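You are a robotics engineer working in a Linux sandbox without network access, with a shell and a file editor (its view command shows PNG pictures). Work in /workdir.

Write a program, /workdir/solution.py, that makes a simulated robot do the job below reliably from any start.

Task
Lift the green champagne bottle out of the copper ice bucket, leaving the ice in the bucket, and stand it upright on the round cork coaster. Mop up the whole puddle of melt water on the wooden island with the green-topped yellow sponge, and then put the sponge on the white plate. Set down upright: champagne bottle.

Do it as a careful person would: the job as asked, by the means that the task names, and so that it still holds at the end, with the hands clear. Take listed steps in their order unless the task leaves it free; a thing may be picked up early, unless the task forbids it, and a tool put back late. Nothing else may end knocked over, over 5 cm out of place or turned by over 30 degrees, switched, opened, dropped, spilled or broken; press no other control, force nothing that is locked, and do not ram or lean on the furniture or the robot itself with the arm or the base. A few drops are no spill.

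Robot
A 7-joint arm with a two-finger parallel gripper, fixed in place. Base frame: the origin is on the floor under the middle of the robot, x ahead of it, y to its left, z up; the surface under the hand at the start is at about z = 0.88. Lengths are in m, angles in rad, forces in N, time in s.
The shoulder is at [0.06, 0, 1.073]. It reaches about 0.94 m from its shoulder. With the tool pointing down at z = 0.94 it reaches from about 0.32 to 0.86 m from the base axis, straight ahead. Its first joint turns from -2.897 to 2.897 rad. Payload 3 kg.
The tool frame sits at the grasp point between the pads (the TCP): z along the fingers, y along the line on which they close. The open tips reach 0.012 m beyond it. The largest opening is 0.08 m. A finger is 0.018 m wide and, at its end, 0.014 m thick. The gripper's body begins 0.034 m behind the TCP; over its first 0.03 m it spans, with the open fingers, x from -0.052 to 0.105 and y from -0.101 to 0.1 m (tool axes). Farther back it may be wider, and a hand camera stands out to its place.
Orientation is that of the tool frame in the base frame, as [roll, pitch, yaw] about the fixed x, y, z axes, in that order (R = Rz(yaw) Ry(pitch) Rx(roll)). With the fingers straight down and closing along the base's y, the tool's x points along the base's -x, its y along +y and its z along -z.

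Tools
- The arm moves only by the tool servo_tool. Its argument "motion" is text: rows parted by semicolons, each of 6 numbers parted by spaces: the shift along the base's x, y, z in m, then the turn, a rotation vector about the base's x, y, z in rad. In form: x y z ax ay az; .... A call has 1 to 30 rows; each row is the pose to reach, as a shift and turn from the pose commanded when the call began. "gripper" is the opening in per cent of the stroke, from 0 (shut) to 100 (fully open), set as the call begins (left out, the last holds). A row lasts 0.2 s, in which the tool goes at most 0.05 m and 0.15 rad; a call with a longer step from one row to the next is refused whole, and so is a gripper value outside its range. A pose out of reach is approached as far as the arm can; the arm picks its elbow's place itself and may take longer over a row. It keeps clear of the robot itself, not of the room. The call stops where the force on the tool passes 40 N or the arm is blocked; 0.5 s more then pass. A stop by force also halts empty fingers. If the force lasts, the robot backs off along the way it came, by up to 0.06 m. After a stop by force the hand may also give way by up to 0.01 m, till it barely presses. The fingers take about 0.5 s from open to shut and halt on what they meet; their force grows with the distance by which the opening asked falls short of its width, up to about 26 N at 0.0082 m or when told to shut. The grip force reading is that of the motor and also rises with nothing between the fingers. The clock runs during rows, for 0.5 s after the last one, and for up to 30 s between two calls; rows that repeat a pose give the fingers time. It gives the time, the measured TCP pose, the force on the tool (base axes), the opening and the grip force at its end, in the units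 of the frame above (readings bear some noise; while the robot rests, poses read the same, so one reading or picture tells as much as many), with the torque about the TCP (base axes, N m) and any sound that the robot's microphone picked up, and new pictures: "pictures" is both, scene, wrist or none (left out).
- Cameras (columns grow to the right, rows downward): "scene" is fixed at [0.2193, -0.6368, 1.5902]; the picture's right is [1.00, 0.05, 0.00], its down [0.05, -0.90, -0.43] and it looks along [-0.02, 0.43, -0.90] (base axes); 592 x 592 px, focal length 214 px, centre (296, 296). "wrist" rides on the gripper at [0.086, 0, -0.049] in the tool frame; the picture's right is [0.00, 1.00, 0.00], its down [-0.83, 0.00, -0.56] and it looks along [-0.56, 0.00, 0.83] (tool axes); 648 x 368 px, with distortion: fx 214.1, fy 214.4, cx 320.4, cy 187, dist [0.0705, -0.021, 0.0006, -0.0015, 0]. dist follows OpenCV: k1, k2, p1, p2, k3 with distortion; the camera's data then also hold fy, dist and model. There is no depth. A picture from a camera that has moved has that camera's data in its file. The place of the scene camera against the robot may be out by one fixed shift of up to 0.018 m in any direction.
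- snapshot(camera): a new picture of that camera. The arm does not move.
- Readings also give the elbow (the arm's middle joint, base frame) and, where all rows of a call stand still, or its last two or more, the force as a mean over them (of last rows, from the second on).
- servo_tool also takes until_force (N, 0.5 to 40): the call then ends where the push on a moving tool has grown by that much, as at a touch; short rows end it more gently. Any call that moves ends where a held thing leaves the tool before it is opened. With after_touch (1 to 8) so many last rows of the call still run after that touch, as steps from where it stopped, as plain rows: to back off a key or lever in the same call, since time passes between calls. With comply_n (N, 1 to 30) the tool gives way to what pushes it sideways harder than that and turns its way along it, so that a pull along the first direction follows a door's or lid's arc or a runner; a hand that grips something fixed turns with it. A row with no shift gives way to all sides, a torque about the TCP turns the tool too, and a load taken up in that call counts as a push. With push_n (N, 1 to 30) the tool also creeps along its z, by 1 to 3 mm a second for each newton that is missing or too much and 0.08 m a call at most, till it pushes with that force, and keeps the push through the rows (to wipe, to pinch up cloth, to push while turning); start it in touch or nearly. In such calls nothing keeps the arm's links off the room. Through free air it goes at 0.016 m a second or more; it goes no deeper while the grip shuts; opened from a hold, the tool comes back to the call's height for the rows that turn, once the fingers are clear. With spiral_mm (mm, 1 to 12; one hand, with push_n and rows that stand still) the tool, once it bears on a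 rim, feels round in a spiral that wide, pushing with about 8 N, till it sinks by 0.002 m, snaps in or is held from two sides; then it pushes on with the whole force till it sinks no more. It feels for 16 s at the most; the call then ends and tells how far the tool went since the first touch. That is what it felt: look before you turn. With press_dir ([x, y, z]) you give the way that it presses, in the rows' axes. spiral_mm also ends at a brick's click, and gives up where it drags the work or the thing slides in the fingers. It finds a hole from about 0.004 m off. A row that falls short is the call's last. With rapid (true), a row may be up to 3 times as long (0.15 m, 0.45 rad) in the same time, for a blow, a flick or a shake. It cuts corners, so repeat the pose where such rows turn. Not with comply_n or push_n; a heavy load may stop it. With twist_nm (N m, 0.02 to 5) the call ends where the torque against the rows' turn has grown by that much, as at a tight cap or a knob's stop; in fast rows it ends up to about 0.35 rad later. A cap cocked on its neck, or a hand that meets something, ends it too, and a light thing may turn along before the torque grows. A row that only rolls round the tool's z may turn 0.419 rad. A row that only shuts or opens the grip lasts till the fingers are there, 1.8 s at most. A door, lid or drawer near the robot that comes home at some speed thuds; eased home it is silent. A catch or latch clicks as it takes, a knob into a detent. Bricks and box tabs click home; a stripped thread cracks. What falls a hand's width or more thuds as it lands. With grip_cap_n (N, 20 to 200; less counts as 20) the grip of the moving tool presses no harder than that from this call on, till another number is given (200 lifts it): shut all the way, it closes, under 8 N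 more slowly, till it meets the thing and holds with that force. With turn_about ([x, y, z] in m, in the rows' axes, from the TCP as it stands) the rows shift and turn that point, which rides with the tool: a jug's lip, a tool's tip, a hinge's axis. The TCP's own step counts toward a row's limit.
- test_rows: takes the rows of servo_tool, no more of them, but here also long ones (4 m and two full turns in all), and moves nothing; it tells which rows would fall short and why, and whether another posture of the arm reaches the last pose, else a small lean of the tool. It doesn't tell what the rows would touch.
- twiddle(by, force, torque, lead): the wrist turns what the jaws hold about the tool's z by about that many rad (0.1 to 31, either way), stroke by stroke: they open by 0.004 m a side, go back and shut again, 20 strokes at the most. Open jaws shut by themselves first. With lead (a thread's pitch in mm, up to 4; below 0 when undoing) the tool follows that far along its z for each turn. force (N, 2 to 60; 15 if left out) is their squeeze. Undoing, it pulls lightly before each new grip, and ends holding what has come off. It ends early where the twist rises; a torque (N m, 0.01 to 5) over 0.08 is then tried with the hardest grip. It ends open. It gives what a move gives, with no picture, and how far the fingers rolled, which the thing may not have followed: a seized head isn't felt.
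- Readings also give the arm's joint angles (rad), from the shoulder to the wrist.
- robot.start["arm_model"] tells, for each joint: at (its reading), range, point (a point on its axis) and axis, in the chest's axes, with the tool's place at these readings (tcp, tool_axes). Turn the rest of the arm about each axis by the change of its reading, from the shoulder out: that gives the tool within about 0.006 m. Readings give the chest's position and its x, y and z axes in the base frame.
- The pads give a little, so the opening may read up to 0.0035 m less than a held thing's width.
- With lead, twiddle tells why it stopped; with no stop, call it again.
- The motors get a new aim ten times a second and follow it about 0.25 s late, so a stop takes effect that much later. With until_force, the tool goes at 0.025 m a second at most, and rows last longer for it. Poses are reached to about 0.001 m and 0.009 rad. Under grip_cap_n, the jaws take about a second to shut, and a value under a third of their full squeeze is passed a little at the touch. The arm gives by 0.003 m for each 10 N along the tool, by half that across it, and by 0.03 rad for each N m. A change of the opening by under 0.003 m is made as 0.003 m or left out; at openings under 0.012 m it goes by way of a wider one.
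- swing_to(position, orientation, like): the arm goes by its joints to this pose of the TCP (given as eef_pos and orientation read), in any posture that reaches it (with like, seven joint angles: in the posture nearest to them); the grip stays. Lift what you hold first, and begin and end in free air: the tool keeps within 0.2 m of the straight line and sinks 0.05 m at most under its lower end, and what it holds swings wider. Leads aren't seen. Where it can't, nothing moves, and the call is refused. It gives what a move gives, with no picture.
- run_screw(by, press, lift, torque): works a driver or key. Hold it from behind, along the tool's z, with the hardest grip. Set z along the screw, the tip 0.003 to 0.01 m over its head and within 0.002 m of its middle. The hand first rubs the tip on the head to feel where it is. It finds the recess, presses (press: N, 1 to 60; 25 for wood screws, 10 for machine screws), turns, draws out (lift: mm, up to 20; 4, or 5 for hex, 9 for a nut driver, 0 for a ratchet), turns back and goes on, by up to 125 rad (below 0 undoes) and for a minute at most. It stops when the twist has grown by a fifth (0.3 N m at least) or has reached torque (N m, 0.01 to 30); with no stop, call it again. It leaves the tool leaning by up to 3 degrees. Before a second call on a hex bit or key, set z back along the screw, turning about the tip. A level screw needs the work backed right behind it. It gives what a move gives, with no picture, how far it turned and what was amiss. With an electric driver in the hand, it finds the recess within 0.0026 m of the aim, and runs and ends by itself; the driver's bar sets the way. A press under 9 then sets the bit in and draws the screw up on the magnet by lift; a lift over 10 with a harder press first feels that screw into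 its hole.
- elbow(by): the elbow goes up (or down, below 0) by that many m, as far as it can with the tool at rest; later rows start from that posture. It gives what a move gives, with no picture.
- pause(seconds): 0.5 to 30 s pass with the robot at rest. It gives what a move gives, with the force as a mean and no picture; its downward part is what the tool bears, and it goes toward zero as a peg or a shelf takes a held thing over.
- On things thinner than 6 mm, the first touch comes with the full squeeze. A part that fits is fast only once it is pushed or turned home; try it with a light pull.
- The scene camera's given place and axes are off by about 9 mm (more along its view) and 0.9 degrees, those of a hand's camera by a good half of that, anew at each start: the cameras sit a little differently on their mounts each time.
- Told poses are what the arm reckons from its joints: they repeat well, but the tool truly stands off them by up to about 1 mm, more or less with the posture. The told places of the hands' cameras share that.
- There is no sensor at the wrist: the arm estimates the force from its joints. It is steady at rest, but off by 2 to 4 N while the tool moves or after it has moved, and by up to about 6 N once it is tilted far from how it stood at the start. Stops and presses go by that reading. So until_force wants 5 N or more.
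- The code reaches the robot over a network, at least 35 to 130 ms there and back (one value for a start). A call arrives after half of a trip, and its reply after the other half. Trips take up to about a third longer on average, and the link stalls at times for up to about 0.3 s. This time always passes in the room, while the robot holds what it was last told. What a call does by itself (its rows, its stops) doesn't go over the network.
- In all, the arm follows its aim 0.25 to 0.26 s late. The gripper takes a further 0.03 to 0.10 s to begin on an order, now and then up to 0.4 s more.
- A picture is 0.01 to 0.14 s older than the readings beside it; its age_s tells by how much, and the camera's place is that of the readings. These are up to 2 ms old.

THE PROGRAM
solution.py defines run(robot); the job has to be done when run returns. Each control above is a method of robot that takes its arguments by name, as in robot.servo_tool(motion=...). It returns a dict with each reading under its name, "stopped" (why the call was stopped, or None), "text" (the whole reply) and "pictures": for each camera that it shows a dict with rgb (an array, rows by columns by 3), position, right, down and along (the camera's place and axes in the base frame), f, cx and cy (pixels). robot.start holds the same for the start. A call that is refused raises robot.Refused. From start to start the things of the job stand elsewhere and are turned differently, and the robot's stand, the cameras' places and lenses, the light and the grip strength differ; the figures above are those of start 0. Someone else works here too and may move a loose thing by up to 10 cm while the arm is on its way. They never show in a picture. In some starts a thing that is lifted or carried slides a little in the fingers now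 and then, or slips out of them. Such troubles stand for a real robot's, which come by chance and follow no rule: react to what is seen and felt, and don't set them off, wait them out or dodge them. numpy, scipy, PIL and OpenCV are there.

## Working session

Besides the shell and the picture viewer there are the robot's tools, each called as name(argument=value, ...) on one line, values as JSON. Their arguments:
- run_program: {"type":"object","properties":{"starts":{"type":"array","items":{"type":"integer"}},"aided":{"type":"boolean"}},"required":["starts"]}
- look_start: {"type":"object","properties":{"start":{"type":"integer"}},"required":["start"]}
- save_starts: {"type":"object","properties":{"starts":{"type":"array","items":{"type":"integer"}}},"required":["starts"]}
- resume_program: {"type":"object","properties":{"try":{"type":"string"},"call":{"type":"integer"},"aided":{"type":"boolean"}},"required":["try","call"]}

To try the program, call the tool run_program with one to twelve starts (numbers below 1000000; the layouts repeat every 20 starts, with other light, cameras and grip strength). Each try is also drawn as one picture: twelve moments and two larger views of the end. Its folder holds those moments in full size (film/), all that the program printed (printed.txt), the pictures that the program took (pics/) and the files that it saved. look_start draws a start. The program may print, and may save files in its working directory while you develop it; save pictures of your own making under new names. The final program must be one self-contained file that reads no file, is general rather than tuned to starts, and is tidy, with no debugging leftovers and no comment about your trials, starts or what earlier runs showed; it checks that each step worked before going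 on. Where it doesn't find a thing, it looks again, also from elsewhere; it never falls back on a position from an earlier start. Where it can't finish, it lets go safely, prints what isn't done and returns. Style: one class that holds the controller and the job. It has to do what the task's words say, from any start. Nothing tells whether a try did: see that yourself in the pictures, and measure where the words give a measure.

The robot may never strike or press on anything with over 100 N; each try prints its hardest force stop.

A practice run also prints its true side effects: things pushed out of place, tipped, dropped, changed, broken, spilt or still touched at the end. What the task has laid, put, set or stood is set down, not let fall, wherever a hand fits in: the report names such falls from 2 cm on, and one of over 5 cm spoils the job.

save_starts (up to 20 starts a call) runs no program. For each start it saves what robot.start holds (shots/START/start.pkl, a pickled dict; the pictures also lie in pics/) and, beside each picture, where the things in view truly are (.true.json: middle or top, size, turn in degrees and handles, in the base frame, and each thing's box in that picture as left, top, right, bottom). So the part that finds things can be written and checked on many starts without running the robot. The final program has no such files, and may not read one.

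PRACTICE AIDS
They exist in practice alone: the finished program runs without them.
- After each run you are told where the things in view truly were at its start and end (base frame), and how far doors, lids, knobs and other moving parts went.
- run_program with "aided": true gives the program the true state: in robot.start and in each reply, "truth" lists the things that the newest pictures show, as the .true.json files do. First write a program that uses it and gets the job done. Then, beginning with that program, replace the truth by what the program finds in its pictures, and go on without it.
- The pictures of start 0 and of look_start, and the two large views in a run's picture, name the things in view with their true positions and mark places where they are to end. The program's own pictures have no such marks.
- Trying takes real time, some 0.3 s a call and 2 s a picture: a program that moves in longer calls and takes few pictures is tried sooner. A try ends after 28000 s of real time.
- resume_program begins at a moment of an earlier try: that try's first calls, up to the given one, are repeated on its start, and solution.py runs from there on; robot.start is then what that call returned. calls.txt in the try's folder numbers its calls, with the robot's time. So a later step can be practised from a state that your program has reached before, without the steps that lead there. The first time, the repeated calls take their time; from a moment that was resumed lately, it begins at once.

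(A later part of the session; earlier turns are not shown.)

run_program(starts=[14,9,17], aided=true)

```text
start 14: the program ran to its end; ended at 57 s after 27 calls; force stops 0; side effects: champagne is still touched; picture: runs/015_start14/film.png
truly, at the start (base frame, m): champagne bottle middle [0.715, -0.12, 1.12], turned 135.0 degrees; coaster middle [0.436, 0.085, 0.883], turned 43.0 degrees; sponge middle [0.561, 0.487, 0.896]; side plate middle [0.73, 0.606, 0.89], turned 117.0 degrees; champagne flute middle [0.379, 0.258, 1.023], turned 135.0 degrees; champagne flute middle [0.407, 0.374, 1.023], turned 135.0 degrees
truly, at the end (base frame, m): champagne bottle middle [0.717, -0.119, 1.146], turned 129.0 degrees; coaster middle [0.436, 0.085, 0.883], turned 43.0 degrees; sponge middle [0.561, 0.487, 0.896]; wire cage loop middle [0.703, -0.105, 1.295], turned to 0.0 degrees (shut 0.0, open 1080.0); champagne cork middle [0.715, -0.12, 1.295], turned 129.0 degrees; foil hood middle [0.718, -0.116, 1.299], turned 129.0 degrees; wire cork cage middle [0.715, -0.12, 1.299], turned 129.0 degrees; right bucket ring handle middle [0.638, -0.029, 1.033], turned to 0.1 degrees (shut 0.0, open 150.0); copper ice bucket middle [0.718, -0.121, 0.993], turned 131.0 degrees; fringed hand towel middle [0.852, 0.084, 0.893], its own corners [[1.038, 0.04, 0.882], [1.035, 0.037, 0.886], [1.023, 0.036, 0.894], [1.024, 0.037, 0.898]], 15% lying open
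truly, parts that move: right bucket ring handle turns from 0 (shut) to 150 (open) degrees: 0.1 at the start, 0.1 to 0.1 on the way, 0.1 at the end; left bucket ring handle turns from 0 (shut) to 150 (open) degrees: -0.1 at the start, -0.1 to -0.1 on the way, -0.1 at the end; wire cage stem turns from 0 (shut) to 90 (open) degrees: 0 at the start, 0 to 0 on the way, 0 at the end; wire cage loop turns from 0 (shut) to 1080 (open) degrees: 0 at the start, 0 to 0 on the way, 0 at the end
21.2 0.035 0.224
0.0332 0.226
0.02 0.0332  0.0332  0.226 | 0.04 0.0332  0.0332  0.226 | 0.08 0.0332  0.0332  0.226 | 0.15 0.0332  0.0332  0.226 | 0.2 0.0322  0.0322  0.232 |

start 9: the program ran to its end; ended at 56 s after 25 calls; force stops 0; side effects: champagne is still touched; picture: runs/015_start9/film.png
truly, at the start (base frame, m): champagne bottle middle [0.42, -0.59, 1.12], turned 90.0 degrees; coaster middle [0.439, -0.309, 0.883], turned -174.0 degrees; sponge middle [0.672, 0.082, 0.896]; side plate middle [0.946, -0.137, 0.89], turned 56.0 degrees; champagne flute middle [0.552, -0.023, 1.023], turned 90.0 degrees; champagne flute middle [0.451, -0.085, 1.023], turned 90.0 degrees
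truly, at the end (base frame, m): champagne bottle middle [0.418, -0.59, 1.12], turned 84.0 degrees; coaster middle [0.439, -0.309, 0.883], turned -174.0 degrees; sponge middle [0.672, 0.082, 0.896]; side plate middle [0.946, -0.137, 0.89], turned 56.0 degrees; foil hood middle [0.423, -0.59, 1.273], turned 84.0 degrees; right bucket ring handle middle [0.43, -0.472, 1.033], turned to 0.1 degrees (shut 0.0, open 150.0); copper ice bucket middle [0.422, -0.593, 0.993], turned 86.0 degrees; ice cube middle [0.411, -0.528, 0.948], turned -169.0 degrees; fringed hand towel middle [0.662, -0.543, 0.893], its own corners [[0.763, -0.706, 0.882], [0.758, -0.706, 0.886], [0.749, -0.698, 0.894], [0.75, -0.698, 0.898]], 15% lying open
truly, parts that move: right bucket ring handle turns from 0 (shut) to 150 (open) degrees: 0.1 at the start, 0.1 to 0.1 on the way, 0.1 at the end; left bucket ring handle turns from 0 (shut) to 150 (open) degrees: -0.1 at the start, -0.1 to -0.1 on the way, -0.1 at the end
21.4 0.0347 0.224
0.0332 0.225
0.02 0.0332  0.0332  0.225 | 0.04 0.0332  0.0332  0.226 | 0.08 0.0332  0.0332  0.226 | 0.15 0.0325  0.0309  0.242 | 0.2 0.0269  0.0248  0.261 |

start 17: the program ran to its end; ended at 53 s after 25 calls; force stops 0; side effects: champagne is still touched; picture: runs/015_start17/film.png
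truly, at the start (base frame, m): champagne bottle middle [0.64, 0.42, 1.12], turned 180.0 degrees; coaster middle [0.417, 0.366, 0.883], turned -34.0 degrees; sponge middle [0.368, 0.743, 0.896]; side plate middle [0.154, 0.883, 0.89], turned 48.0 degrees; champagne flute middle [0.136, 0.451, 1.023], turned 180.0 degrees; champagne flute middle [0.074, 0.552, 1.023], turned 180.0 degrees
truly, at the end (base frame, m): champagne bottle middle [0.639, 0.424, 1.153], turned 178.0 degrees; coaster middle [0.417, 0.366, 0.883], turned -34.0 degrees; sponge middle [0.368, 0.743, 0.896]; side plate middle [0.154, 0.883, 0.89], turned 48.0 degrees; wire cage loop middle [0.622, 0.419, 1.302], turned to 0.0 degrees (shut 0.0, open 1080.0); champagne cork middle [0.641, 0.418, 1.301], turned 178.0 degrees; foil hood middle [0.64, 0.423, 1.306], turned 178.0 degrees; wire cork cage middle [0.641, 0.418, 1.306], turned 178.0 degrees; right bucket ring handle middle [0.522, 0.43, 1.033], turned to 0.1 degrees (shut 0.0, open 150.0); left bucket ring handle middle [0.765, 0.413, 1.033], turned to -0.1 degrees (shut 0.0, open 150.0); copper ice bucket middle [0.644, 0.422, 0.993], turned 176.0 degrees; fringed hand towel middle [0.593, 0.661, 0.893], its own corners [[0.756, 0.762, 0.882], [0.756, 0.758, 0.886], [0.748, 0.748, 0.894], [0.749, 0.75, 0.898]], 15% lying open
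truly, parts that move: right bucket ring handle turns from 0 (shut) to 150 (open) degrees: 0.1 at the start, 0.1 to 0.1 on the way, 0.1 at the end; foil cutter jaw turns from 0 (shut) to 22 (open) degrees: -0 at the start, -0 to -0 on the way, -0 at the end; left bucket ring handle turns from 0 (shut) to 150 (open) degrees: -0.1 at the start, -0.1 to -0.1 on the way, -0.1 at the end; wire cage stem turns from 0 (shut) to 90 (open) degrees: 0 at the start, 0 to 0 on the way, -0 at the end; wire cage loop turns from 0 (shut) to 1080 (open) degrees: 0 at the start, 0 to 0 on the way, 0 at the end
27.1 0.0345 0.225
0.033 0.226
0.02 0.033  0.033  0.226 | 0.04 0.033  0.033  0.226 | 0.08 0.033  0.033  0.226 | 0.15 0.033  0.033  0.226 | 0.2 0.033  0.033  0.226 |
```

```bash
cd /workdir; ls; ls src runs; wc -l src/*; cat src/a_head.py src/b_base.py
```

```text
dump.py
kin.py
lay.py
layouts.py
mont.py
pics
pm.py
runs
shots
solution.py
src
start0
t1.py
t2.py
t3.py
t4.py
runs:
002_start0
002_start2
003_start19
004_start4
005_start4
006_start14
006_start15
006_start4
007_start14
008_start14
009_start14
010_start14
010_start17
010_start18
010_start2
010_start9
011_start2
012_start9
013_start2
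014_start9
015_start14
015_start17
015_start9

src:
a_head.py
b_base.py
c_arm.py
x_aided.py
x_dev.py
x_test.py
x_test_full.py
z_tail.py
   30 src/a_head.py
   32 src/b_base.py
  220 src/c_arm.py
   80 src/x_aided.py
   11 src/x_dev.py
   22 src/x_test.py
   22 src/x_test_full.py
    4 src/z_tail.py
  421 total
"""Stand the champagne bottle on the coaster, mop up the puddle, put the sponge on the plate."""
from types import SimpleNamespace

import cv2
import numpy as np
from scipy import ndimage, optimize
from scipy.spatial.transform import Rotation

UP = np.array([0.0, 0.0, 1.0])
TABLE_Z = 0.88
ELBOW_STRAIGHT = 0.47

# Balls that cover the arm when it points straight up: joint, x, y, z from the shoulder, radius.
ARM_BALLS = np.array([
    (1, 0, .07, 0, .06), (1, 0, .02, .08, .06), (1, 0, 0, .16, .06),
    (2, 0, 0, .23, .06), (2, .04, .03, .28, .062), (2, .0825, .055, .316, .062),
    (3, .0825, -.055, .316, .062), (3, .04, -.03, .36, .062), (3, 0, 0, .41, .06),
    (4, 0, 0, .48, .06), (4, 0, .04, .54, .052), (4, 0, .08, .595, .042), (4, 0, .09, .645, .045),
    (4, 0, .08, .70, .06), (4, 0, .03, .70, .058),
    (5, 0, -.01, .70, .056), (5, -.045, 0, .69, .052), (5, -.088, 0, .66, .052),
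    (5, -.088, 0, .72, .052), (6, -.088, 0, .775, .052)])
# Balls that cover the hand and its camera, in the tool frame: x, y, z, radius.
HAND_BALLS = np.array(
    [(0, y, z, r) for y in (-.078, -.04, 0, .04, .078) for z, r in ((-.058, .031), (-.1, .037))]
    + [(-.03, y, -.085, .026) for y in (-.06, .06)]
    + [(.094, 0, -.06, .034), (.06, 0, -.09, .026)]
    + [(0, y, z, r) for y in (-.048, .048) for z, r in ((-.02, .017), (.002, .013))])
# Balls that cover the robot's own camera mast, in the base frame: x, y, z, radius.
MAST_BALLS = np.array([(-.18, .17, z, .045) for z in np.arange(1.1, 1.5, .06)]
                      + [(-.16, y, 1.56, .062) for y in (.09, .15, .21)])


class ChampagneJob:
    """Finds the things on the island, plans the arm's way round them and does the job."""

    def __init__(self, robot):
        self.robot = robot
        self.random = np.random.default_rng(0)
        self.load_arm(robot.start)
        self.note(robot.start)

    # ------------------------------------------------------------------ geometry

    @staticmethod
    def unit(vectors):
        return vectors / (np.linalg.norm(vectors, axis=-1, keepdims=True) + 1e-12)

    @staticmethod
    def aim(heading, tilt):
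        """Tool axes for fingers tilted from straight down towards a heading, the camera ahead."""
        heading, tilt = np.broadcast_arrays(heading, tilt)
        ch, sh, ct, st = np.cos(heading), np.sin(heading), np.cos(tilt), np.sin(tilt)
        return np.stack([np.stack([ct * ch, sh, st * ch], -1),
                         np.stack([ct * sh, -ch, st * sh], -1),
                         np.stack([st, 0 * st, -ct], -1)], -2)

    @staticmethod
    def turn_between(rot_from, rot_to):
        return Rotation.from_matrix(rot_to @ np.swapaxes(rot_from, -1, -2)).as_rotvec()

    def bearing(self, point):
        return np.arctan2(point[1] - self.shoulder[1], point[0] - self.shoulder[0])
```

```bash
cd /workdir; cat src/c_arm.py src/x_dev.py src/z_tail.py
```

```text
    # ------------------------------------------------------------------ arm model

    def load_arm(self, start):
        """Restate the arm's model for all joints at zero, where the covering balls are known."""
        model, chest = start["arm_model"], np.array(start["chest position"])
        self.limits = np.array(model["range"])
        self.limits[3, 0] = ELBOW_STRAIGHT
        self.pivots = np.array(model["point"]) + chest
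        self.axes = self.unit(np.array(model["axis"]))
        self.tcp0 = np.array(model["tcp"]) + chest
        self.rot0 = Rotation.from_matrix(np.array(model["tool_axes"]).T).as_matrix()
        zero = self.forward(-np.array(model["at"]))
        self.pivots, self.axes = zero.pivots[0], zero.axes[0]
        self.tcp0, self.rot0 = zero.pos[0], zero.rot[0]
        self.shoulder = self.pivots[0]
        self.ball_joint = np.r_[ARM_BALLS[:, 0], [6] * len(HAND_BALLS)].astype(int)
        self.ball_at = np.vstack([ARM_BALLS[:, 1:4] + self.shoulder,
                                  HAND_BALLS[:, :3] @ self.rot0.T + self.tcp0])
        self.ball_radius = np.r_[ARM_BALLS[:, 4], HAND_BALLS[:, 3]]

    def forward(self, joints):
        """Tool poses, joint axes and link motions for a batch of postures."""
        joints = np.atleast_2d(joints)
        turn, shift = np.tile(np.eye(3), (len(joints), 1, 1)), np.zeros((len(joints), 3))
        pivots, axes, turns, shifts = [], [], [], []
        for pivot, axis, angle in zip(self.pivots, self.axes, joints.T[:, :, None, None]):
            pivots.append(turn @ pivot + shift)
            axes.append(turn @ axis)
            cross = np.array([[0, -axis[2], axis[1]], [axis[2], 0, -axis[0]], [-axis[1], axis[0], 0]])
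            turn = turn @ (np.eye(3) + np.sin(angle) * cross + (1 - np.cos(angle)) * (cross @ cross))
            shift = pivots[-1] - turn @ pivot
            turns.append(turn)
            shifts.append(shift)
        return SimpleNamespace(pos=turn @ self.tcp0 + shift, rot=turn @ self.rot0,
                               pivots=np.stack(pivots, 1), axes=np.stack(axes, 1),
                               turns=np.stack(turns, 1), shifts=np.stack(shifts, 1))

    def balls(self, arm):
        return (np.einsum("nbij,bj->nbi", arm.turns[:, self.ball_joint], self.ball_at)
                + arm.shifts[:, self.ball_joint])

    def solve(self, joints, pos, rot, rounds=3):
        """Damped least squares from a batch of postures; also tells which ones arrived."""
        joints = np.array(joints, float)
        for done in range(rounds + 1):
            arm = self.forward(joints)
            error = np.hstack([pos - arm.pos, 0.3 * self.turn_between(arm.rot, rot)])
            if done == rounds:
                return joints, np.linalg.norm(error, axis=1) < 0.002
            jac = np.dstack([np.cross(arm.axes, arm.pos[:, None] - arm.pivots), 0.3 * arm.axes])
            gram = jac.transpose(0, 2, 1) @ jac + 1e-4 * np.eye(6)
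            step = (jac @ np.linalg.solve(gram, error[..., None]))[..., 0]
            step /= np.maximum(1, np.abs(step).max(1, keepdims=True) / 0.4)
            joints = np.clip(joints + step, *self.limits.T)

    @staticmethod
    def gap(centres, radii, posts):
        """Least distance from balls (..., n, 3) to upright cylinders (x, y, radius, top)."""
        least = np.full(centres.shape[:-2], 1.0)
        for x, y, radius, top in posts:
            side = np.hypot(centres[..., 0] - x, centres[..., 1] - y) - radius
            over = centres[..., 2] - top
            away = np.where((side > 0) & (over > 0), np.hypot(side, over), np.maximum(side, over))
            least = np.minimum(least, (away - radii).min(-1))
        return least

    def leeway(self, joints, posts, arm=None):
        """Room (m) that postures leave to the posts, the island, the robot and the joint stops."""
        centres, radii = self.balls(arm or self.forward(joints)), self.ball_radius
        outer, inner, links = self.ball_joint >= 5, self.ball_joint <= 2, len(ARM_BALLS)

        def between(first, first_radii, second, second_radii):
            square = ((first ** 2).sum(-1)[..., None] + (second ** 2).sum(-1)[..., None, :]
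                      - 2 * first @ np.swapaxes(second, -1, -2))
            return (np.sqrt(np.abs(square)) - first_radii[:, None] - second_radii).min((-1, -2))

        trunk = (*self.shoulder[:2], 0.12, self.shoulder[2] + 0.05)
        stops = np.minimum(joints - self.limits[:, 0], self.limits[:, 1] - joints).min(-1)
        return np.min([
            self.gap(centres, radii, posts),
            (centres[:, :links, 2] - radii[:links]).min(1) - TABLE_Z,
            self.gap(centres[:, outer], radii[outer], [trunk]),
            between(centres[:, outer], radii[outer], centres[:, inner], radii[inner]),
            between(centres, radii, MAST_BALLS[:, :3], MAST_BALLS[:, 3]),
            np.atleast_1d(0.01 + 0.15 * stops)], 0)

    # ------------------------------------------------------------------ planning

    def postures(self, pos, rot):
        """One elbow-up posture from a random seed for each tool pose, and which ones are valid."""
        seeds = self.random.uniform(*self.limits.T, (len(rot), 7))
        swivel = self.random.normal(0, 0.5, len(rot))
        seeds[:, 0] = self.bearing(np.atleast_2d(pos).T) + swivel
        seeds[:, 1] = self.random.uniform(-0.6, 0.9, len(rot))
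        seeds[:, 2] = -swivel
        seeds[:, 3] = 1.8
        joints, valid = self.solve(seeds, pos, rot, 22)
        return joints, valid & (np.abs(joints[:, 2]) < 1.6)

    def follow(self, joints, path, posts):
        """Trace straight tool moves from a batch of postures: end postures and least leeway."""
        arm = self.forward(joints)
        pos, rot, least = arm.pos, arm.rot, self.leeway(joints, posts, arm)
        for goal_pos, goal_rot in path:
            shift, turn = goal_pos - pos, self.turn_between(rot, goal_rot)
            count = int(max(np.linalg.norm(shift, axis=1).max() / 0.04,
                            np.linalg.norm(turn, axis=1).max() / 0.2)) + 1
            for _ in range(count):
                pos, rot = pos + shift / count, Rotation.from_rotvec(turn / count).as_matrix() @ rot
                joints, arrived = self.solve(joints, pos, rot, 2)
                least = np.minimum(least, np.where(arrived, self.leeway(joints, posts), -1))
        return joints, least

    def route(self, goal, posts, laden=False):
        """Postures to pass on a clear way to a goal posture, or None. A load is kept low."""
        ends = np.array([self.joints, goal])
        count, parts = 90, np.linspace(0, 1, 14)[1:, None]

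        def rate(vias):
            nodes = np.concatenate([np.tile(ends[0], (len(vias), 1, 1)), vias,
                                    np.tile(ends[1], (len(vias), 1, 1))], 1)
            legs = np.diff(nodes, axis=1)
            joints = (nodes[:, :-1, None] + legs[:, :, None] * parts).reshape(-1, 7)
            arm = self.forward(joints)
            room = self.travel_room(joints, posts, laden, arm).reshape(len(vias), -1)
            tool = arm.pos.reshape(len(vias), -1, 3)
            cost = (0.3 * np.linalg.norm(legs, axis=2).sum(1)
                    + np.linalg.norm(np.diff(tool, axis=1), axis=2).sum(1)
                    + 40 * np.maximum(0.06 - room, 0).mean(1)
                    + 200 * np.maximum(wanted - room.min(1), 0)
                    + (8 * tool[..., 2].mean(1) if laden else 0))
            best = cost.argmin()
            return vias[best], room[best].min()

        wanted = min(0.045, self.travel_room(ends, posts, laden, self.forward(ends)).min() - 0.002)
        direct = ends[0] + np.array([[[1 / 3], [2 / 3]]]) * (ends[1] - ends[0])
        if rate(direct)[1] >= wanted:
            return [goal]
        for attempt in range(4):
            share = np.sort(self.random.uniform(-0.25, 1.25, (4 * count, 2)).clip(0, 1)).reshape(-1, 1)
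            vias = ends[0] + share * (ends[1] - ends[0])
            vias += self.random.normal(0, 0.2 * attempt, vias.shape)
            arm = self.forward(vias)
            lift = self.random.normal(0, 0.05, arm.pos.shape)
            lift[:, 2] += np.repeat(self.random.uniform(-0.05, 0.35, 4 * count), 2)
            best, room = rate(self.solve(vias, arm.pos + lift, arm.rot, 5)[0].reshape(-1, 2, 7))
            for spread in (0.2, 0.15, 0.1, 0.1, 0.06, 0.04):
                noise = self.random.normal(0, spread, (count, 2, 7))
                noise *= self.random.random((count, 2, 7)) < 0.4
                noise[0] = 0
                best, room = rate(np.clip(best + noise, *self.limits.T))
            if room >= min(wanted - 0.004, 0.025):
                return [*best, goal]
        return None

    def travel_room(self, joints, posts, laden, arm):
        """Leeway under way, where the hand and the sponge also pass over the flat things."""
        hand = self.balls(arm)[:, len(ARM_BALLS):, 2] - HAND_BALLS[:, 3]
        room = np.minimum(self.leeway(joints, posts, arm), hand.min(1) - TABLE_Z - 0.03)
        return np.minimum(room, self.gap(arm.pos[:, None], 0.06, posts)) if laden else room

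    # ------------------------------------------------------------------ moving

    def note(self, reply):
        """Take over the readings of a reply."""
        self.reply = reply
        self.pos = np.array(reply["eef_pos"])
        self.rot = Rotation.from_euler("xyz", reply["orientation"]).as_matrix()
        self.joints = np.array(reply["joint angles"])
        self.force = np.array(reply["ft_force"])
        self.width = reply["gripper_width"]
        self.stopped = reply["stopped"]
        self.trace(reply)  # DEV

    def send(self, rows, **options):
        motion = "; ".join(" ".join(f"{value:.5f}" for value in row) for row in rows)
        self.note(self.robot.servo_tool(motion=motion, **options))
        return not self.stopped

    def glide(self, pos, rot=None, speed=0.15, **options):
        """Move the tool along a straight line, easing in and out. True unless it was stopped."""
        rot = self.rot if rot is None else rot
        while True:
            move = np.r_[pos - self.pos, self.turn_between(self.rot, rot)]
            seconds = max(np.linalg.norm(move[:3]) / speed, np.linalg.norm(move[3:]) / 0.45)
            count = int(seconds / 0.2) + 2
            time = np.linspace(0, 1, min(count, 29) + 1)[1:]
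            share = np.r_[time * time * (3 - 2 * time), 1] * min(1, 29 / count)
            before = self.joints
            if not self.send(share[:, None] * move, **options):
                return False
            if count <= 29 or np.abs(self.joints - before).max() < 0.02:
                return True

    def grip(self, opening, **options):
        """Set the jaws' opening (m) and give them time to get there."""
        self.send(np.zeros((5, 6)), gripper=float(np.clip(opening / 0.08, 0, 1) * 100), **options)

    def swing(self, goal, posts, laden=False):
        """Go to a posture by the joints, round the posts. True once it is there."""
        for _ in range(3):
            way = self.route(goal, posts, laden)
            if way is None:
                return False
            try:
                for node in way:
                    hops = int(np.abs((node - self.joints) * [1, 1, 1, 1, .7, .7, .3]).max() / 0.7) + 1
                    for joints in np.linspace(self.joints, node, hops + 1)[1:]:
                        arm = self.forward(joints)
                        self.note(self.robot.swing_to(
                            position=arm.pos[0].tolist(), like=joints.tolist(),
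                            orientation=Rotation.from_matrix(arm.rot[0]).as_euler("xyz").tolist()))
                        if self.stopped:
                            return False
                return True
            except self.robot.Refused as refusal:
                print("REFUSED", joints, refusal)  # DEV
                continue
        return False

    # DEV-BEGIN
    def trace(self, reply):
        import pickle, sys, time
        self.calls = getattr(self, "calls", -1) + 1
        names = [sys._getframe(k).f_code.co_name for k in (2, 3, 4)]
        print(f"  [{self.calls}] t={reply['time_s']} cpu={time.process_time():.0f} {'<'.join(names)} p={reply['eef_pos']} F={reply['ft_force']} T={reply['torque']} w={self.width} g={reply['grasp_force']} q={np.round(self.joints, 2).tolist()}",
              reply["stopped"] or "", {k: v for k, v in reply.items() if k not in self.robot.start and not k.startswith("joints allow")} or "", file=open("trace.txt", "a"))
        if reply.get("pictures"):
            pickle.dump(dict(reply), open(f"r{self.calls:03d}.pkl", "wb"))
    # DEV-END


def run(robot):
    ChampagneJob(robot).run()
```

```bash
cd /workdir; cat src/x_aided.py; cat layouts.py kin.py t4.py pm.py mont.py
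```

```text
    def snap(self, which="both"):
        self.send(np.zeros((1, 6)), pictures=which)

    def goto(self, pos, rot, posts, laden=False):
        q, ok = self.postures(pos, np.tile(rot, (100, 1, 1)))
        l = np.where(ok, self.leeway(q, posts), -1)
        k = (np.minimum(l, .06) - .002 * np.abs(q - self.joints).sum(1)).argmax()
        print('goto', l[k], self.swing(q[k], posts, laden))

    def run(self):
        T = {x['name']: x for x in self.robot.start['truth']}
        def now():
            self.snap(); T.update({x['name']: x for x in self.reply['truth']})
            print({k: (v['centre'], v.get('tilt')) for k, v in T.items() if k in ('champagne bottle', 'foil hood', 'coaster', 'sponge', 'side plate')})
        b = T['champagne bottle']; a = np.radians(b['yaw'] - 90); R = np.array([[np.cos(a), -np.sin(a)], [np.sin(a), np.cos(a)]]); o = np.array(b['centre'][:2])
        w = lambda x, y: o + R @ [x, y]
        posts = [(*w(*f), .04, 1.166) for f in ((.031, .505), (.132, .567))] + [(*o, .117, 1.105), (*o, .135, 1.075)]
        bot = lambda p, z: [(*p[:2], .045, z + .19), (*p[:2], .026, z + .325)]
        if self.pos[2] < 1.34: self.glide(np.r_[self.pos[:2], 1.345])
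        a0 = self.bearing(w(.16, .315))
        for h in (a0 + .55, a0, a0 - .55):
            self.goto(np.r_[self.shoulder[:2] + .45 * np.array([np.cos(h), np.sin(h)]), 1.43], self.aim(h, .75), [(0, 0, 0.01, 0)] + posts + bot(o, .97)); self.snap('wrist')
        now()
        tilt = 1.3
        head = self.random.uniform(-np.pi, np.pi, 600); rot = self.aim(head, tilt); g = np.r_[T['champagne bottle']['centre'][:2], 1.228]
        q, ok = self.postures(g, rot); ok &= self.leeway(q, posts) > .02; q, head, rot = q[ok], head[ok], rot[ok]
        pre, l0 = self.follow(q, [(g - .12 * rot[:, :, 2], rot)], posts)
        up, l1 = self.follow(q, [(g + .18 * UP, rot)], posts); l = np.minimum(l0, l1)
        i = np.repeat(np.argsort(-l)[:60], 9); c = np.r_[T['coaster']['centre'][:2], 1.144]
        h2 = head[i] + np.tile(np.linspace(-1.4, 1.4, 9), len(i) // 9) + self.bearing(c) - self.bearing(g); r2 = self.aim(h2, tilt)
        e, l2 = self.follow(up[i], [(np.r_[c[:2], 1.408], r2), (c, r2)], posts)
        e2, l3 = self.follow(e, [(c - .06 * r2[:, :, 2], r2)], posts)
        l = np.min([l[i], l2, l3], 0); k = l.argmax(); print(l[k], q[i[k]], up[i[k]], e[k])
        rot, r2 = rot[i[k]], r2[k]
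        if not self.swing(pre[i[k]], posts + bot(o, .97)): return
        now(); self.glide(g - .06 * rot[:, 2], rot); now()
        g = np.r_[T['champagne bottle']['centre'][:2], 1.228]
        self.glide(g, rot, .06); now()
        self.grip(0); now()
        self.glide(g + .02 * UP, rot, .03); now()
        self.glide(g + .18 * UP, rot, .08); now()
        self.glide(np.r_[c[:2], 1.408], r2, .1); now()
        c = np.r_[T['coaster']['centre'][:2], 1.144]
        self.glide(c + .04 * UP, r2, .1); now()
        self.glide(c - .02 * UP, r2, .02, until_force=8); now()
        self.grip(.08); now()
        self.glide(c - .07 * r2[:, 2], r2, .06); now()
        posts += bot(c, .886)
        # sponge
        def sponge():
            s = T['sponge']; cs = np.array(s['corners'])[:, :2]; e = max([cs[1] - cs[0], cs[2] - cs[1]], key=np.linalg.norm)
            return np.r_[s['centre'][:2], .902], np.arctan2(e[1], e[0])
        s, yaw = sponge(); tilt = .55
        def best(p, head):
            rot = self.aim(head, tilt); q, ok = self.postures(p, rot); q, rot, head = q[ok], rot[ok], head[ok]
            pre, l = self.follow(q, [(p + .07 * UP, rot)], posts); k = (np.minimum(l, .05) - .002 * np.abs(pre - self.joints).sum(1)).argmax(); print('best', l[k], q[k]); return pre[k], rot[k], head[k]
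        pre, rot, h = best(s, yaw + np.pi * self.random.integers(0, 2, 300))
        if not self.swing(pre, posts): return
        now(); s, y2 = sponge(); rot = self.aim(h + (y2 - h + np.pi / 2) % np.pi - np.pi / 2, tilt)
        self.glide(s + .06 * UP, rot); self.glide(s, rot, .06); now()
        self.grip(0); now()
        self.glide(s + .07 * UP, rot); now()
        p = np.r_[w(.16, .315), .902]
        pre, rot, h = best(p, self.random.uniform(-np.pi, np.pi, 400))
        if not self.swing(pre, posts, True): return
        now()
        self.glide(p + .015 * UP, rot); self.glide(p - .01 * UP, rot, .02, until_force=6); now(); z = self.pos[2]
        self.glide(p + .08 * UP, rot); now()
        d = np.array([np.cos(h), np.sin(h), 0]); p[2] = z
        self.glide(p, rot, .05); self.glide(p + .03 * rot[:, 1], rot, .05); self.glide(p - .03 * rot[:, 1], rot, .05); now()
        self.glide(p + .08 * UP, rot); now()
        self.glide(p, rot, .05)
        for u, v in ((.02, .03), (.02, -.03), (-.02, -.03), (-.02, .03)): self.glide(p + u * d + v * rot[:, 1], rot, .05)
        self.glide(p + .08 * UP, rot); now()
        p = np.r_[T['side plate']['centre'][:2], .908]; h = self.bearing(p); p[:2] -= .02 * np.array([np.cos(h), np.sin(h)])
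        pre, rot, h = best(p, h + self.random.uniform(-.5, .5, 400))
        if not self.swing(pre, posts, True): return
        now(); self.glide(p + .02 * UP, rot); self.glide(p - .01 * UP, rot, .02, until_force=6); now()
        self.grip(.08); self.glide(p + .08 * UP, rot); now()
import json,numpy as np
def layout(s):
    t=json.load(open(f'/workdir/shots/{s%20}/pics/000_scene.true.json'))['things']
    T={x['name']:x for x in t}
    b=T['champagne bottle']; a=np.radians(b['yaw']-90); R=np.array([[np.cos(a),-np.sin(a)],[np.sin(a),np.cos(a)]]); o=np.array(b['centre'][:2])
    w=lambda x,y:o+R@[x,y]
    c=np.array(T['sponge']['corners'])[:,:2]; e=[c[1]-c[0],c[2]-c[1]]; e=max(e,key=np.linalg.norm)
    return dict(bottle=o,bucket=w(.002,-.003),coaster=np.array(T['coaster']['centre'][:2]),sponge=np.array(T['sponge']['centre'][:2]),sponge_yaw=np.arctan2(e[1],e[0]),plate=np.array(T['side plate']['centre'][:2]),flutes=[w(.031,.505),w(.132,.567)],puddle=w(.16,.315),cutter=w(.04,.388),w=w,R=R)
import numpy as np,pickle
from scipy.spatial.transform import Rotation as Rot
def load(s): return pickle.load(open(f'/workdir/shots/{s}/start.pkl','rb'))
class Kin:
    def __init__(s,st):
        m=st['arm_model']; c=np.array(st['chest position'])
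        s.q0=np.array(m['at']); s.lim=np.array(m['range']); s.P=np.array(m['point'])+c; s.A=np.array(m['axis']); s.A/=np.linalg.norm(s.A,axis=1)[:,None]
        s.tcp=np.array(m['tcp'])+c; s.R=Rot.from_matrix(np.array(m['tool_axes']).T).as_matrix()
    def fk(s,q):
        R=np.eye(3);t=np.zeros(3);P=[];A=[]
        for i in range(7):
            P.append(R@s.P[i]+t);A.append(R@s.A[i])
            r=Rot.from_rotvec(s.A[i]*(q[i]-s.q0[i])).as_matrix(); t=t+R@(s.P[i]-r@s.P[i]); R=R@r
        p=R@s.tcp+t;P=np.array(P);A=np.array(A)
        return p,R@s.R,np.vstack([np.cross(A,p-P).T,A.T]),P
    def ik(s,q,p,R,n=20):
        q=np.array(q,float)
        for _ in range(n):
            p0,R0,J,_=s.fk(q); e=np.r_[p-p0,Rot.from_matrix(R@R0.T).as_rotvec()]
            q=q+J.T@np.linalg.solve(J@J.T+1e-4*np.eye(6),e)
        return q
import time
from kin import load
from layouts import layout
exec(''.join(open(f'src/{n}.py').read() for n in ['a_head','b_base','c_arm'])+'    def trace(self,r): pass\n')
np.set_printoptions(precision=2,suppress=True,linewidth=170)
j=ChampagneJob(SimpleNamespace(start=load(2)))
print('mast',j.leeway(np.array([[2.5, -0.12, -0.6, 1.386, -0.096, 1.833, 1.5],[ 1.055,-0.095,0.688,1.384,0.062,1.83,1.5]]),[]))
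for s in range(20):
    j=ChampagneJob(SimpleNamespace(start=load(s))); L=layout(s); t0=time.time()
    posts=[(*f,.04,1.166) for f in L['flutes']]+[(*L['bucket'],.114,1.105),(*L['bucket'],.135,1.075)]
    for tilt in (1.57,):
        n=600; head=j.random.uniform(-np.pi,np.pi,n); rot=j.aim(head,tilt); g=np.r_[L['bottle'],1.228]
        q,ok=j.postures(g,rot); ok&=j.leeway(q,posts)>.02; q,head,rot=q[ok],head[ok],rot[ok]
        pre,l0=j.follow(q,[(g-.12*rot[:,:,2],rot)],posts)
        up,l1=j.follow(q,[(g+.18*UP,rot)],posts); l=np.minimum(l0,l1)
        i=np.repeat(np.argsort(-l)[:60],9); c=np.r_[L['coaster'],1.144]
        h2=head[i]+np.tile(np.linspace(-1.4,1.4,9),len(i)//9)+j.bearing(c)-j.bearing(g); r2=j.aim(h2,tilt)
        e,l2=j.follow(up[i],[(np.r_[c[:2],1.408],r2),(c,r2)],posts)
        e2,l3=j.follow(e,[(c-.06*r2[:,:,2],r2)],posts)
        l=np.min([l[i],l2,l3],0); k=l.argmax()
        print(s,tilt,ok.sum(),'%.3f'%l[k],'rel head %.2f %.2f'%(head[i[k]]-j.bearing(g),h2[k]-j.bearing(c)),'%.1f'%(time.time()-t0))
# pm.py rundir cam cols scale idx...
import sys,pickle,numpy as np,cv2
d,cam,cols,sc=sys.argv[1],sys.argv[2],int(sys.argv[3]),float(sys.argv[4])
ims=[]
for n in sys.argv[5:]:
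    im=pickle.load(open(f'{d}/r{int(n):03d}.pkl','rb'))['pictures'][cam]['rgb'][:,:,::-1].copy()
    im=cv2.resize(im,None,fx=sc,fy=sc,interpolation=cv2.INTER_AREA if sc<1 else cv2.INTER_CUBIC); cv2.putText(im,n,(4,16),0,.5,(0,0,255),2); ims.append(im)
while len(ims)%cols: ims.append(ims[0]*0)
cv2.imwrite('pics/a.png',np.vstack([np.hstack(ims[i:i+cols]) for i in range(0,len(ims),cols)]))
import sys,numpy as np
from PIL import Image
out,cols=sys.argv[1],int(sys.argv[2])
ims=[np.array(Image.open(f).convert('RGB')) for f in sys.argv[3:]]
H=max(i.shape[0] for i in ims);W=max(i.shape[1] for i in ims)
ims=[np.pad(i,((0,H-i.shape[0]),(0,W-i.shape[1]),(0,0))) for i in ims]
while len(ims)%cols: ims.append(ims[0]*0)
Image.fromarray(np.vstack([np.hstack(ims[i:i+cols]) for i in range(0,len(ims),cols)])).save(out)
```

```bash
cd /workdir; ls runs/004_start4; cut -c1-170 runs/004_start4/trace.txt | tail -70; cat src/x_test_full.py
```

```text
calls.txt
film
film.png
pics
printed.txt
r000.pkl
r004.pkl
r006.pkl
r008.pkl
r009.pkl
r012.pkl
r014.pkl
r016.pkl
r018.pkl
r020.pkl
r022.pkl
r024.pkl
r026.pkl
r028.pkl
r030.pkl
r032.pkl
r035.pkl
r038.pkl
r040.pkl
r042.pkl
r045.pkl
r048.pkl
r050.pkl
r054.pkl
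r056.pkl
r063.pkl
r067.pkl
r070.pkl
r073.pkl
solution.py

    def run(self):
        T = {x['name']: x for x in self.robot.start['truth']}
        b = T['champagne bottle']; a = np.radians(b['yaw'] - 90); R = np.array([[np.cos(a), -np.sin(a)], [np.sin(a), np.cos(a)]]); o = np.array(b['centre'][:2])
        w = lambda x, y: o + R @ [x, y]
        posts = [(*w(*f), .04, 1.166) for f in ((.031, .505), (.132, .567))] + [(*o, .117, 1.105), (*o, .135, 1.075)]
        bot = lambda p, z: [(*p[:2], .045, z + .19), (*p[:2], .026, z + .325)]
        def bt():
            self.send(np.zeros((1, 6)), pictures='wrist'); return round(self.pos[2] - [x['centre'][2] for x in self.reply['truth'] if x['name'] in ('foil hood',)][0] + .303, 3)
        tilt, z = 1.57, 1.214
        if self.pos[2] < 1.34: self.glide(np.r_[self.pos[:2], 1.345])
        rot = self.aim(np.full(200, a + .16), tilt); g = np.r_[o, z] + .014 * rot[0, :, 2]
        q, ok = self.postures(g, rot); q = q[ok]; rot = rot[0]
        pre, l = self.follow(q, [(g - .1 * rot[:, 2], rot)], posts)
        k = l.argmax()
        if l[k] < .02 or not self.swing(pre[k], posts + bot(o, .97)): return print('no way')
        bt(); g[:2] = [x['centre'][:2] for x in self.reply['truth'] if x['name'] == 'champagne bottle'][0] + .014 * rot[:2, 2]
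        self.glide(g, rot, .05); self.grip(0); print(self.reply['grasp_force'], self.width, bt())
        self.glide(g + .035 * UP, rot, .015); print(self.width, bt())
        for v in (.02, .02, .04, .04, .08, .08, .15):
            self.glide(g + .135 * UP, rot, v); print(v, self.width, self.reply.get('heard', ''), end=' ')
            self.glide(g + .035 * UP, rot, v); print(self.width, self.reply.get('heard', ''), bt(), end=' | ')cut: runs/004_start4/trace.txt: No such file or directory
```

View /workdir/start0/pics/000_scene.png

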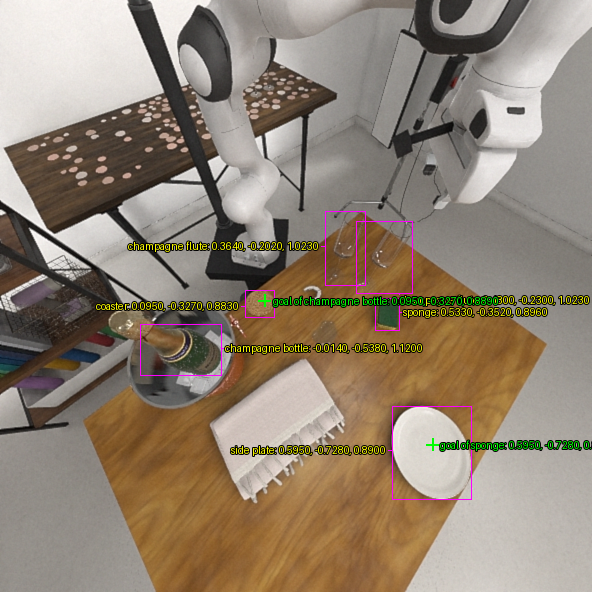

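```bash
cd /workdir; python pm.py runs/004_start4 wrist 2 1 4 6 8 48 56 63; python mont.py pics/b.png 5 $(for i in $(seq 0 19); do echo shots/$i/pics/000_scene.png; done); python -c "
import cv2; im=cv2.imread('pics/b.png'); cv2.imwrite('pics/b.png',cv2.resize(im,None,fx=.62,fy=.62,interpolation=cv2.INTER_AREA))"
```

```text
(no output)
```

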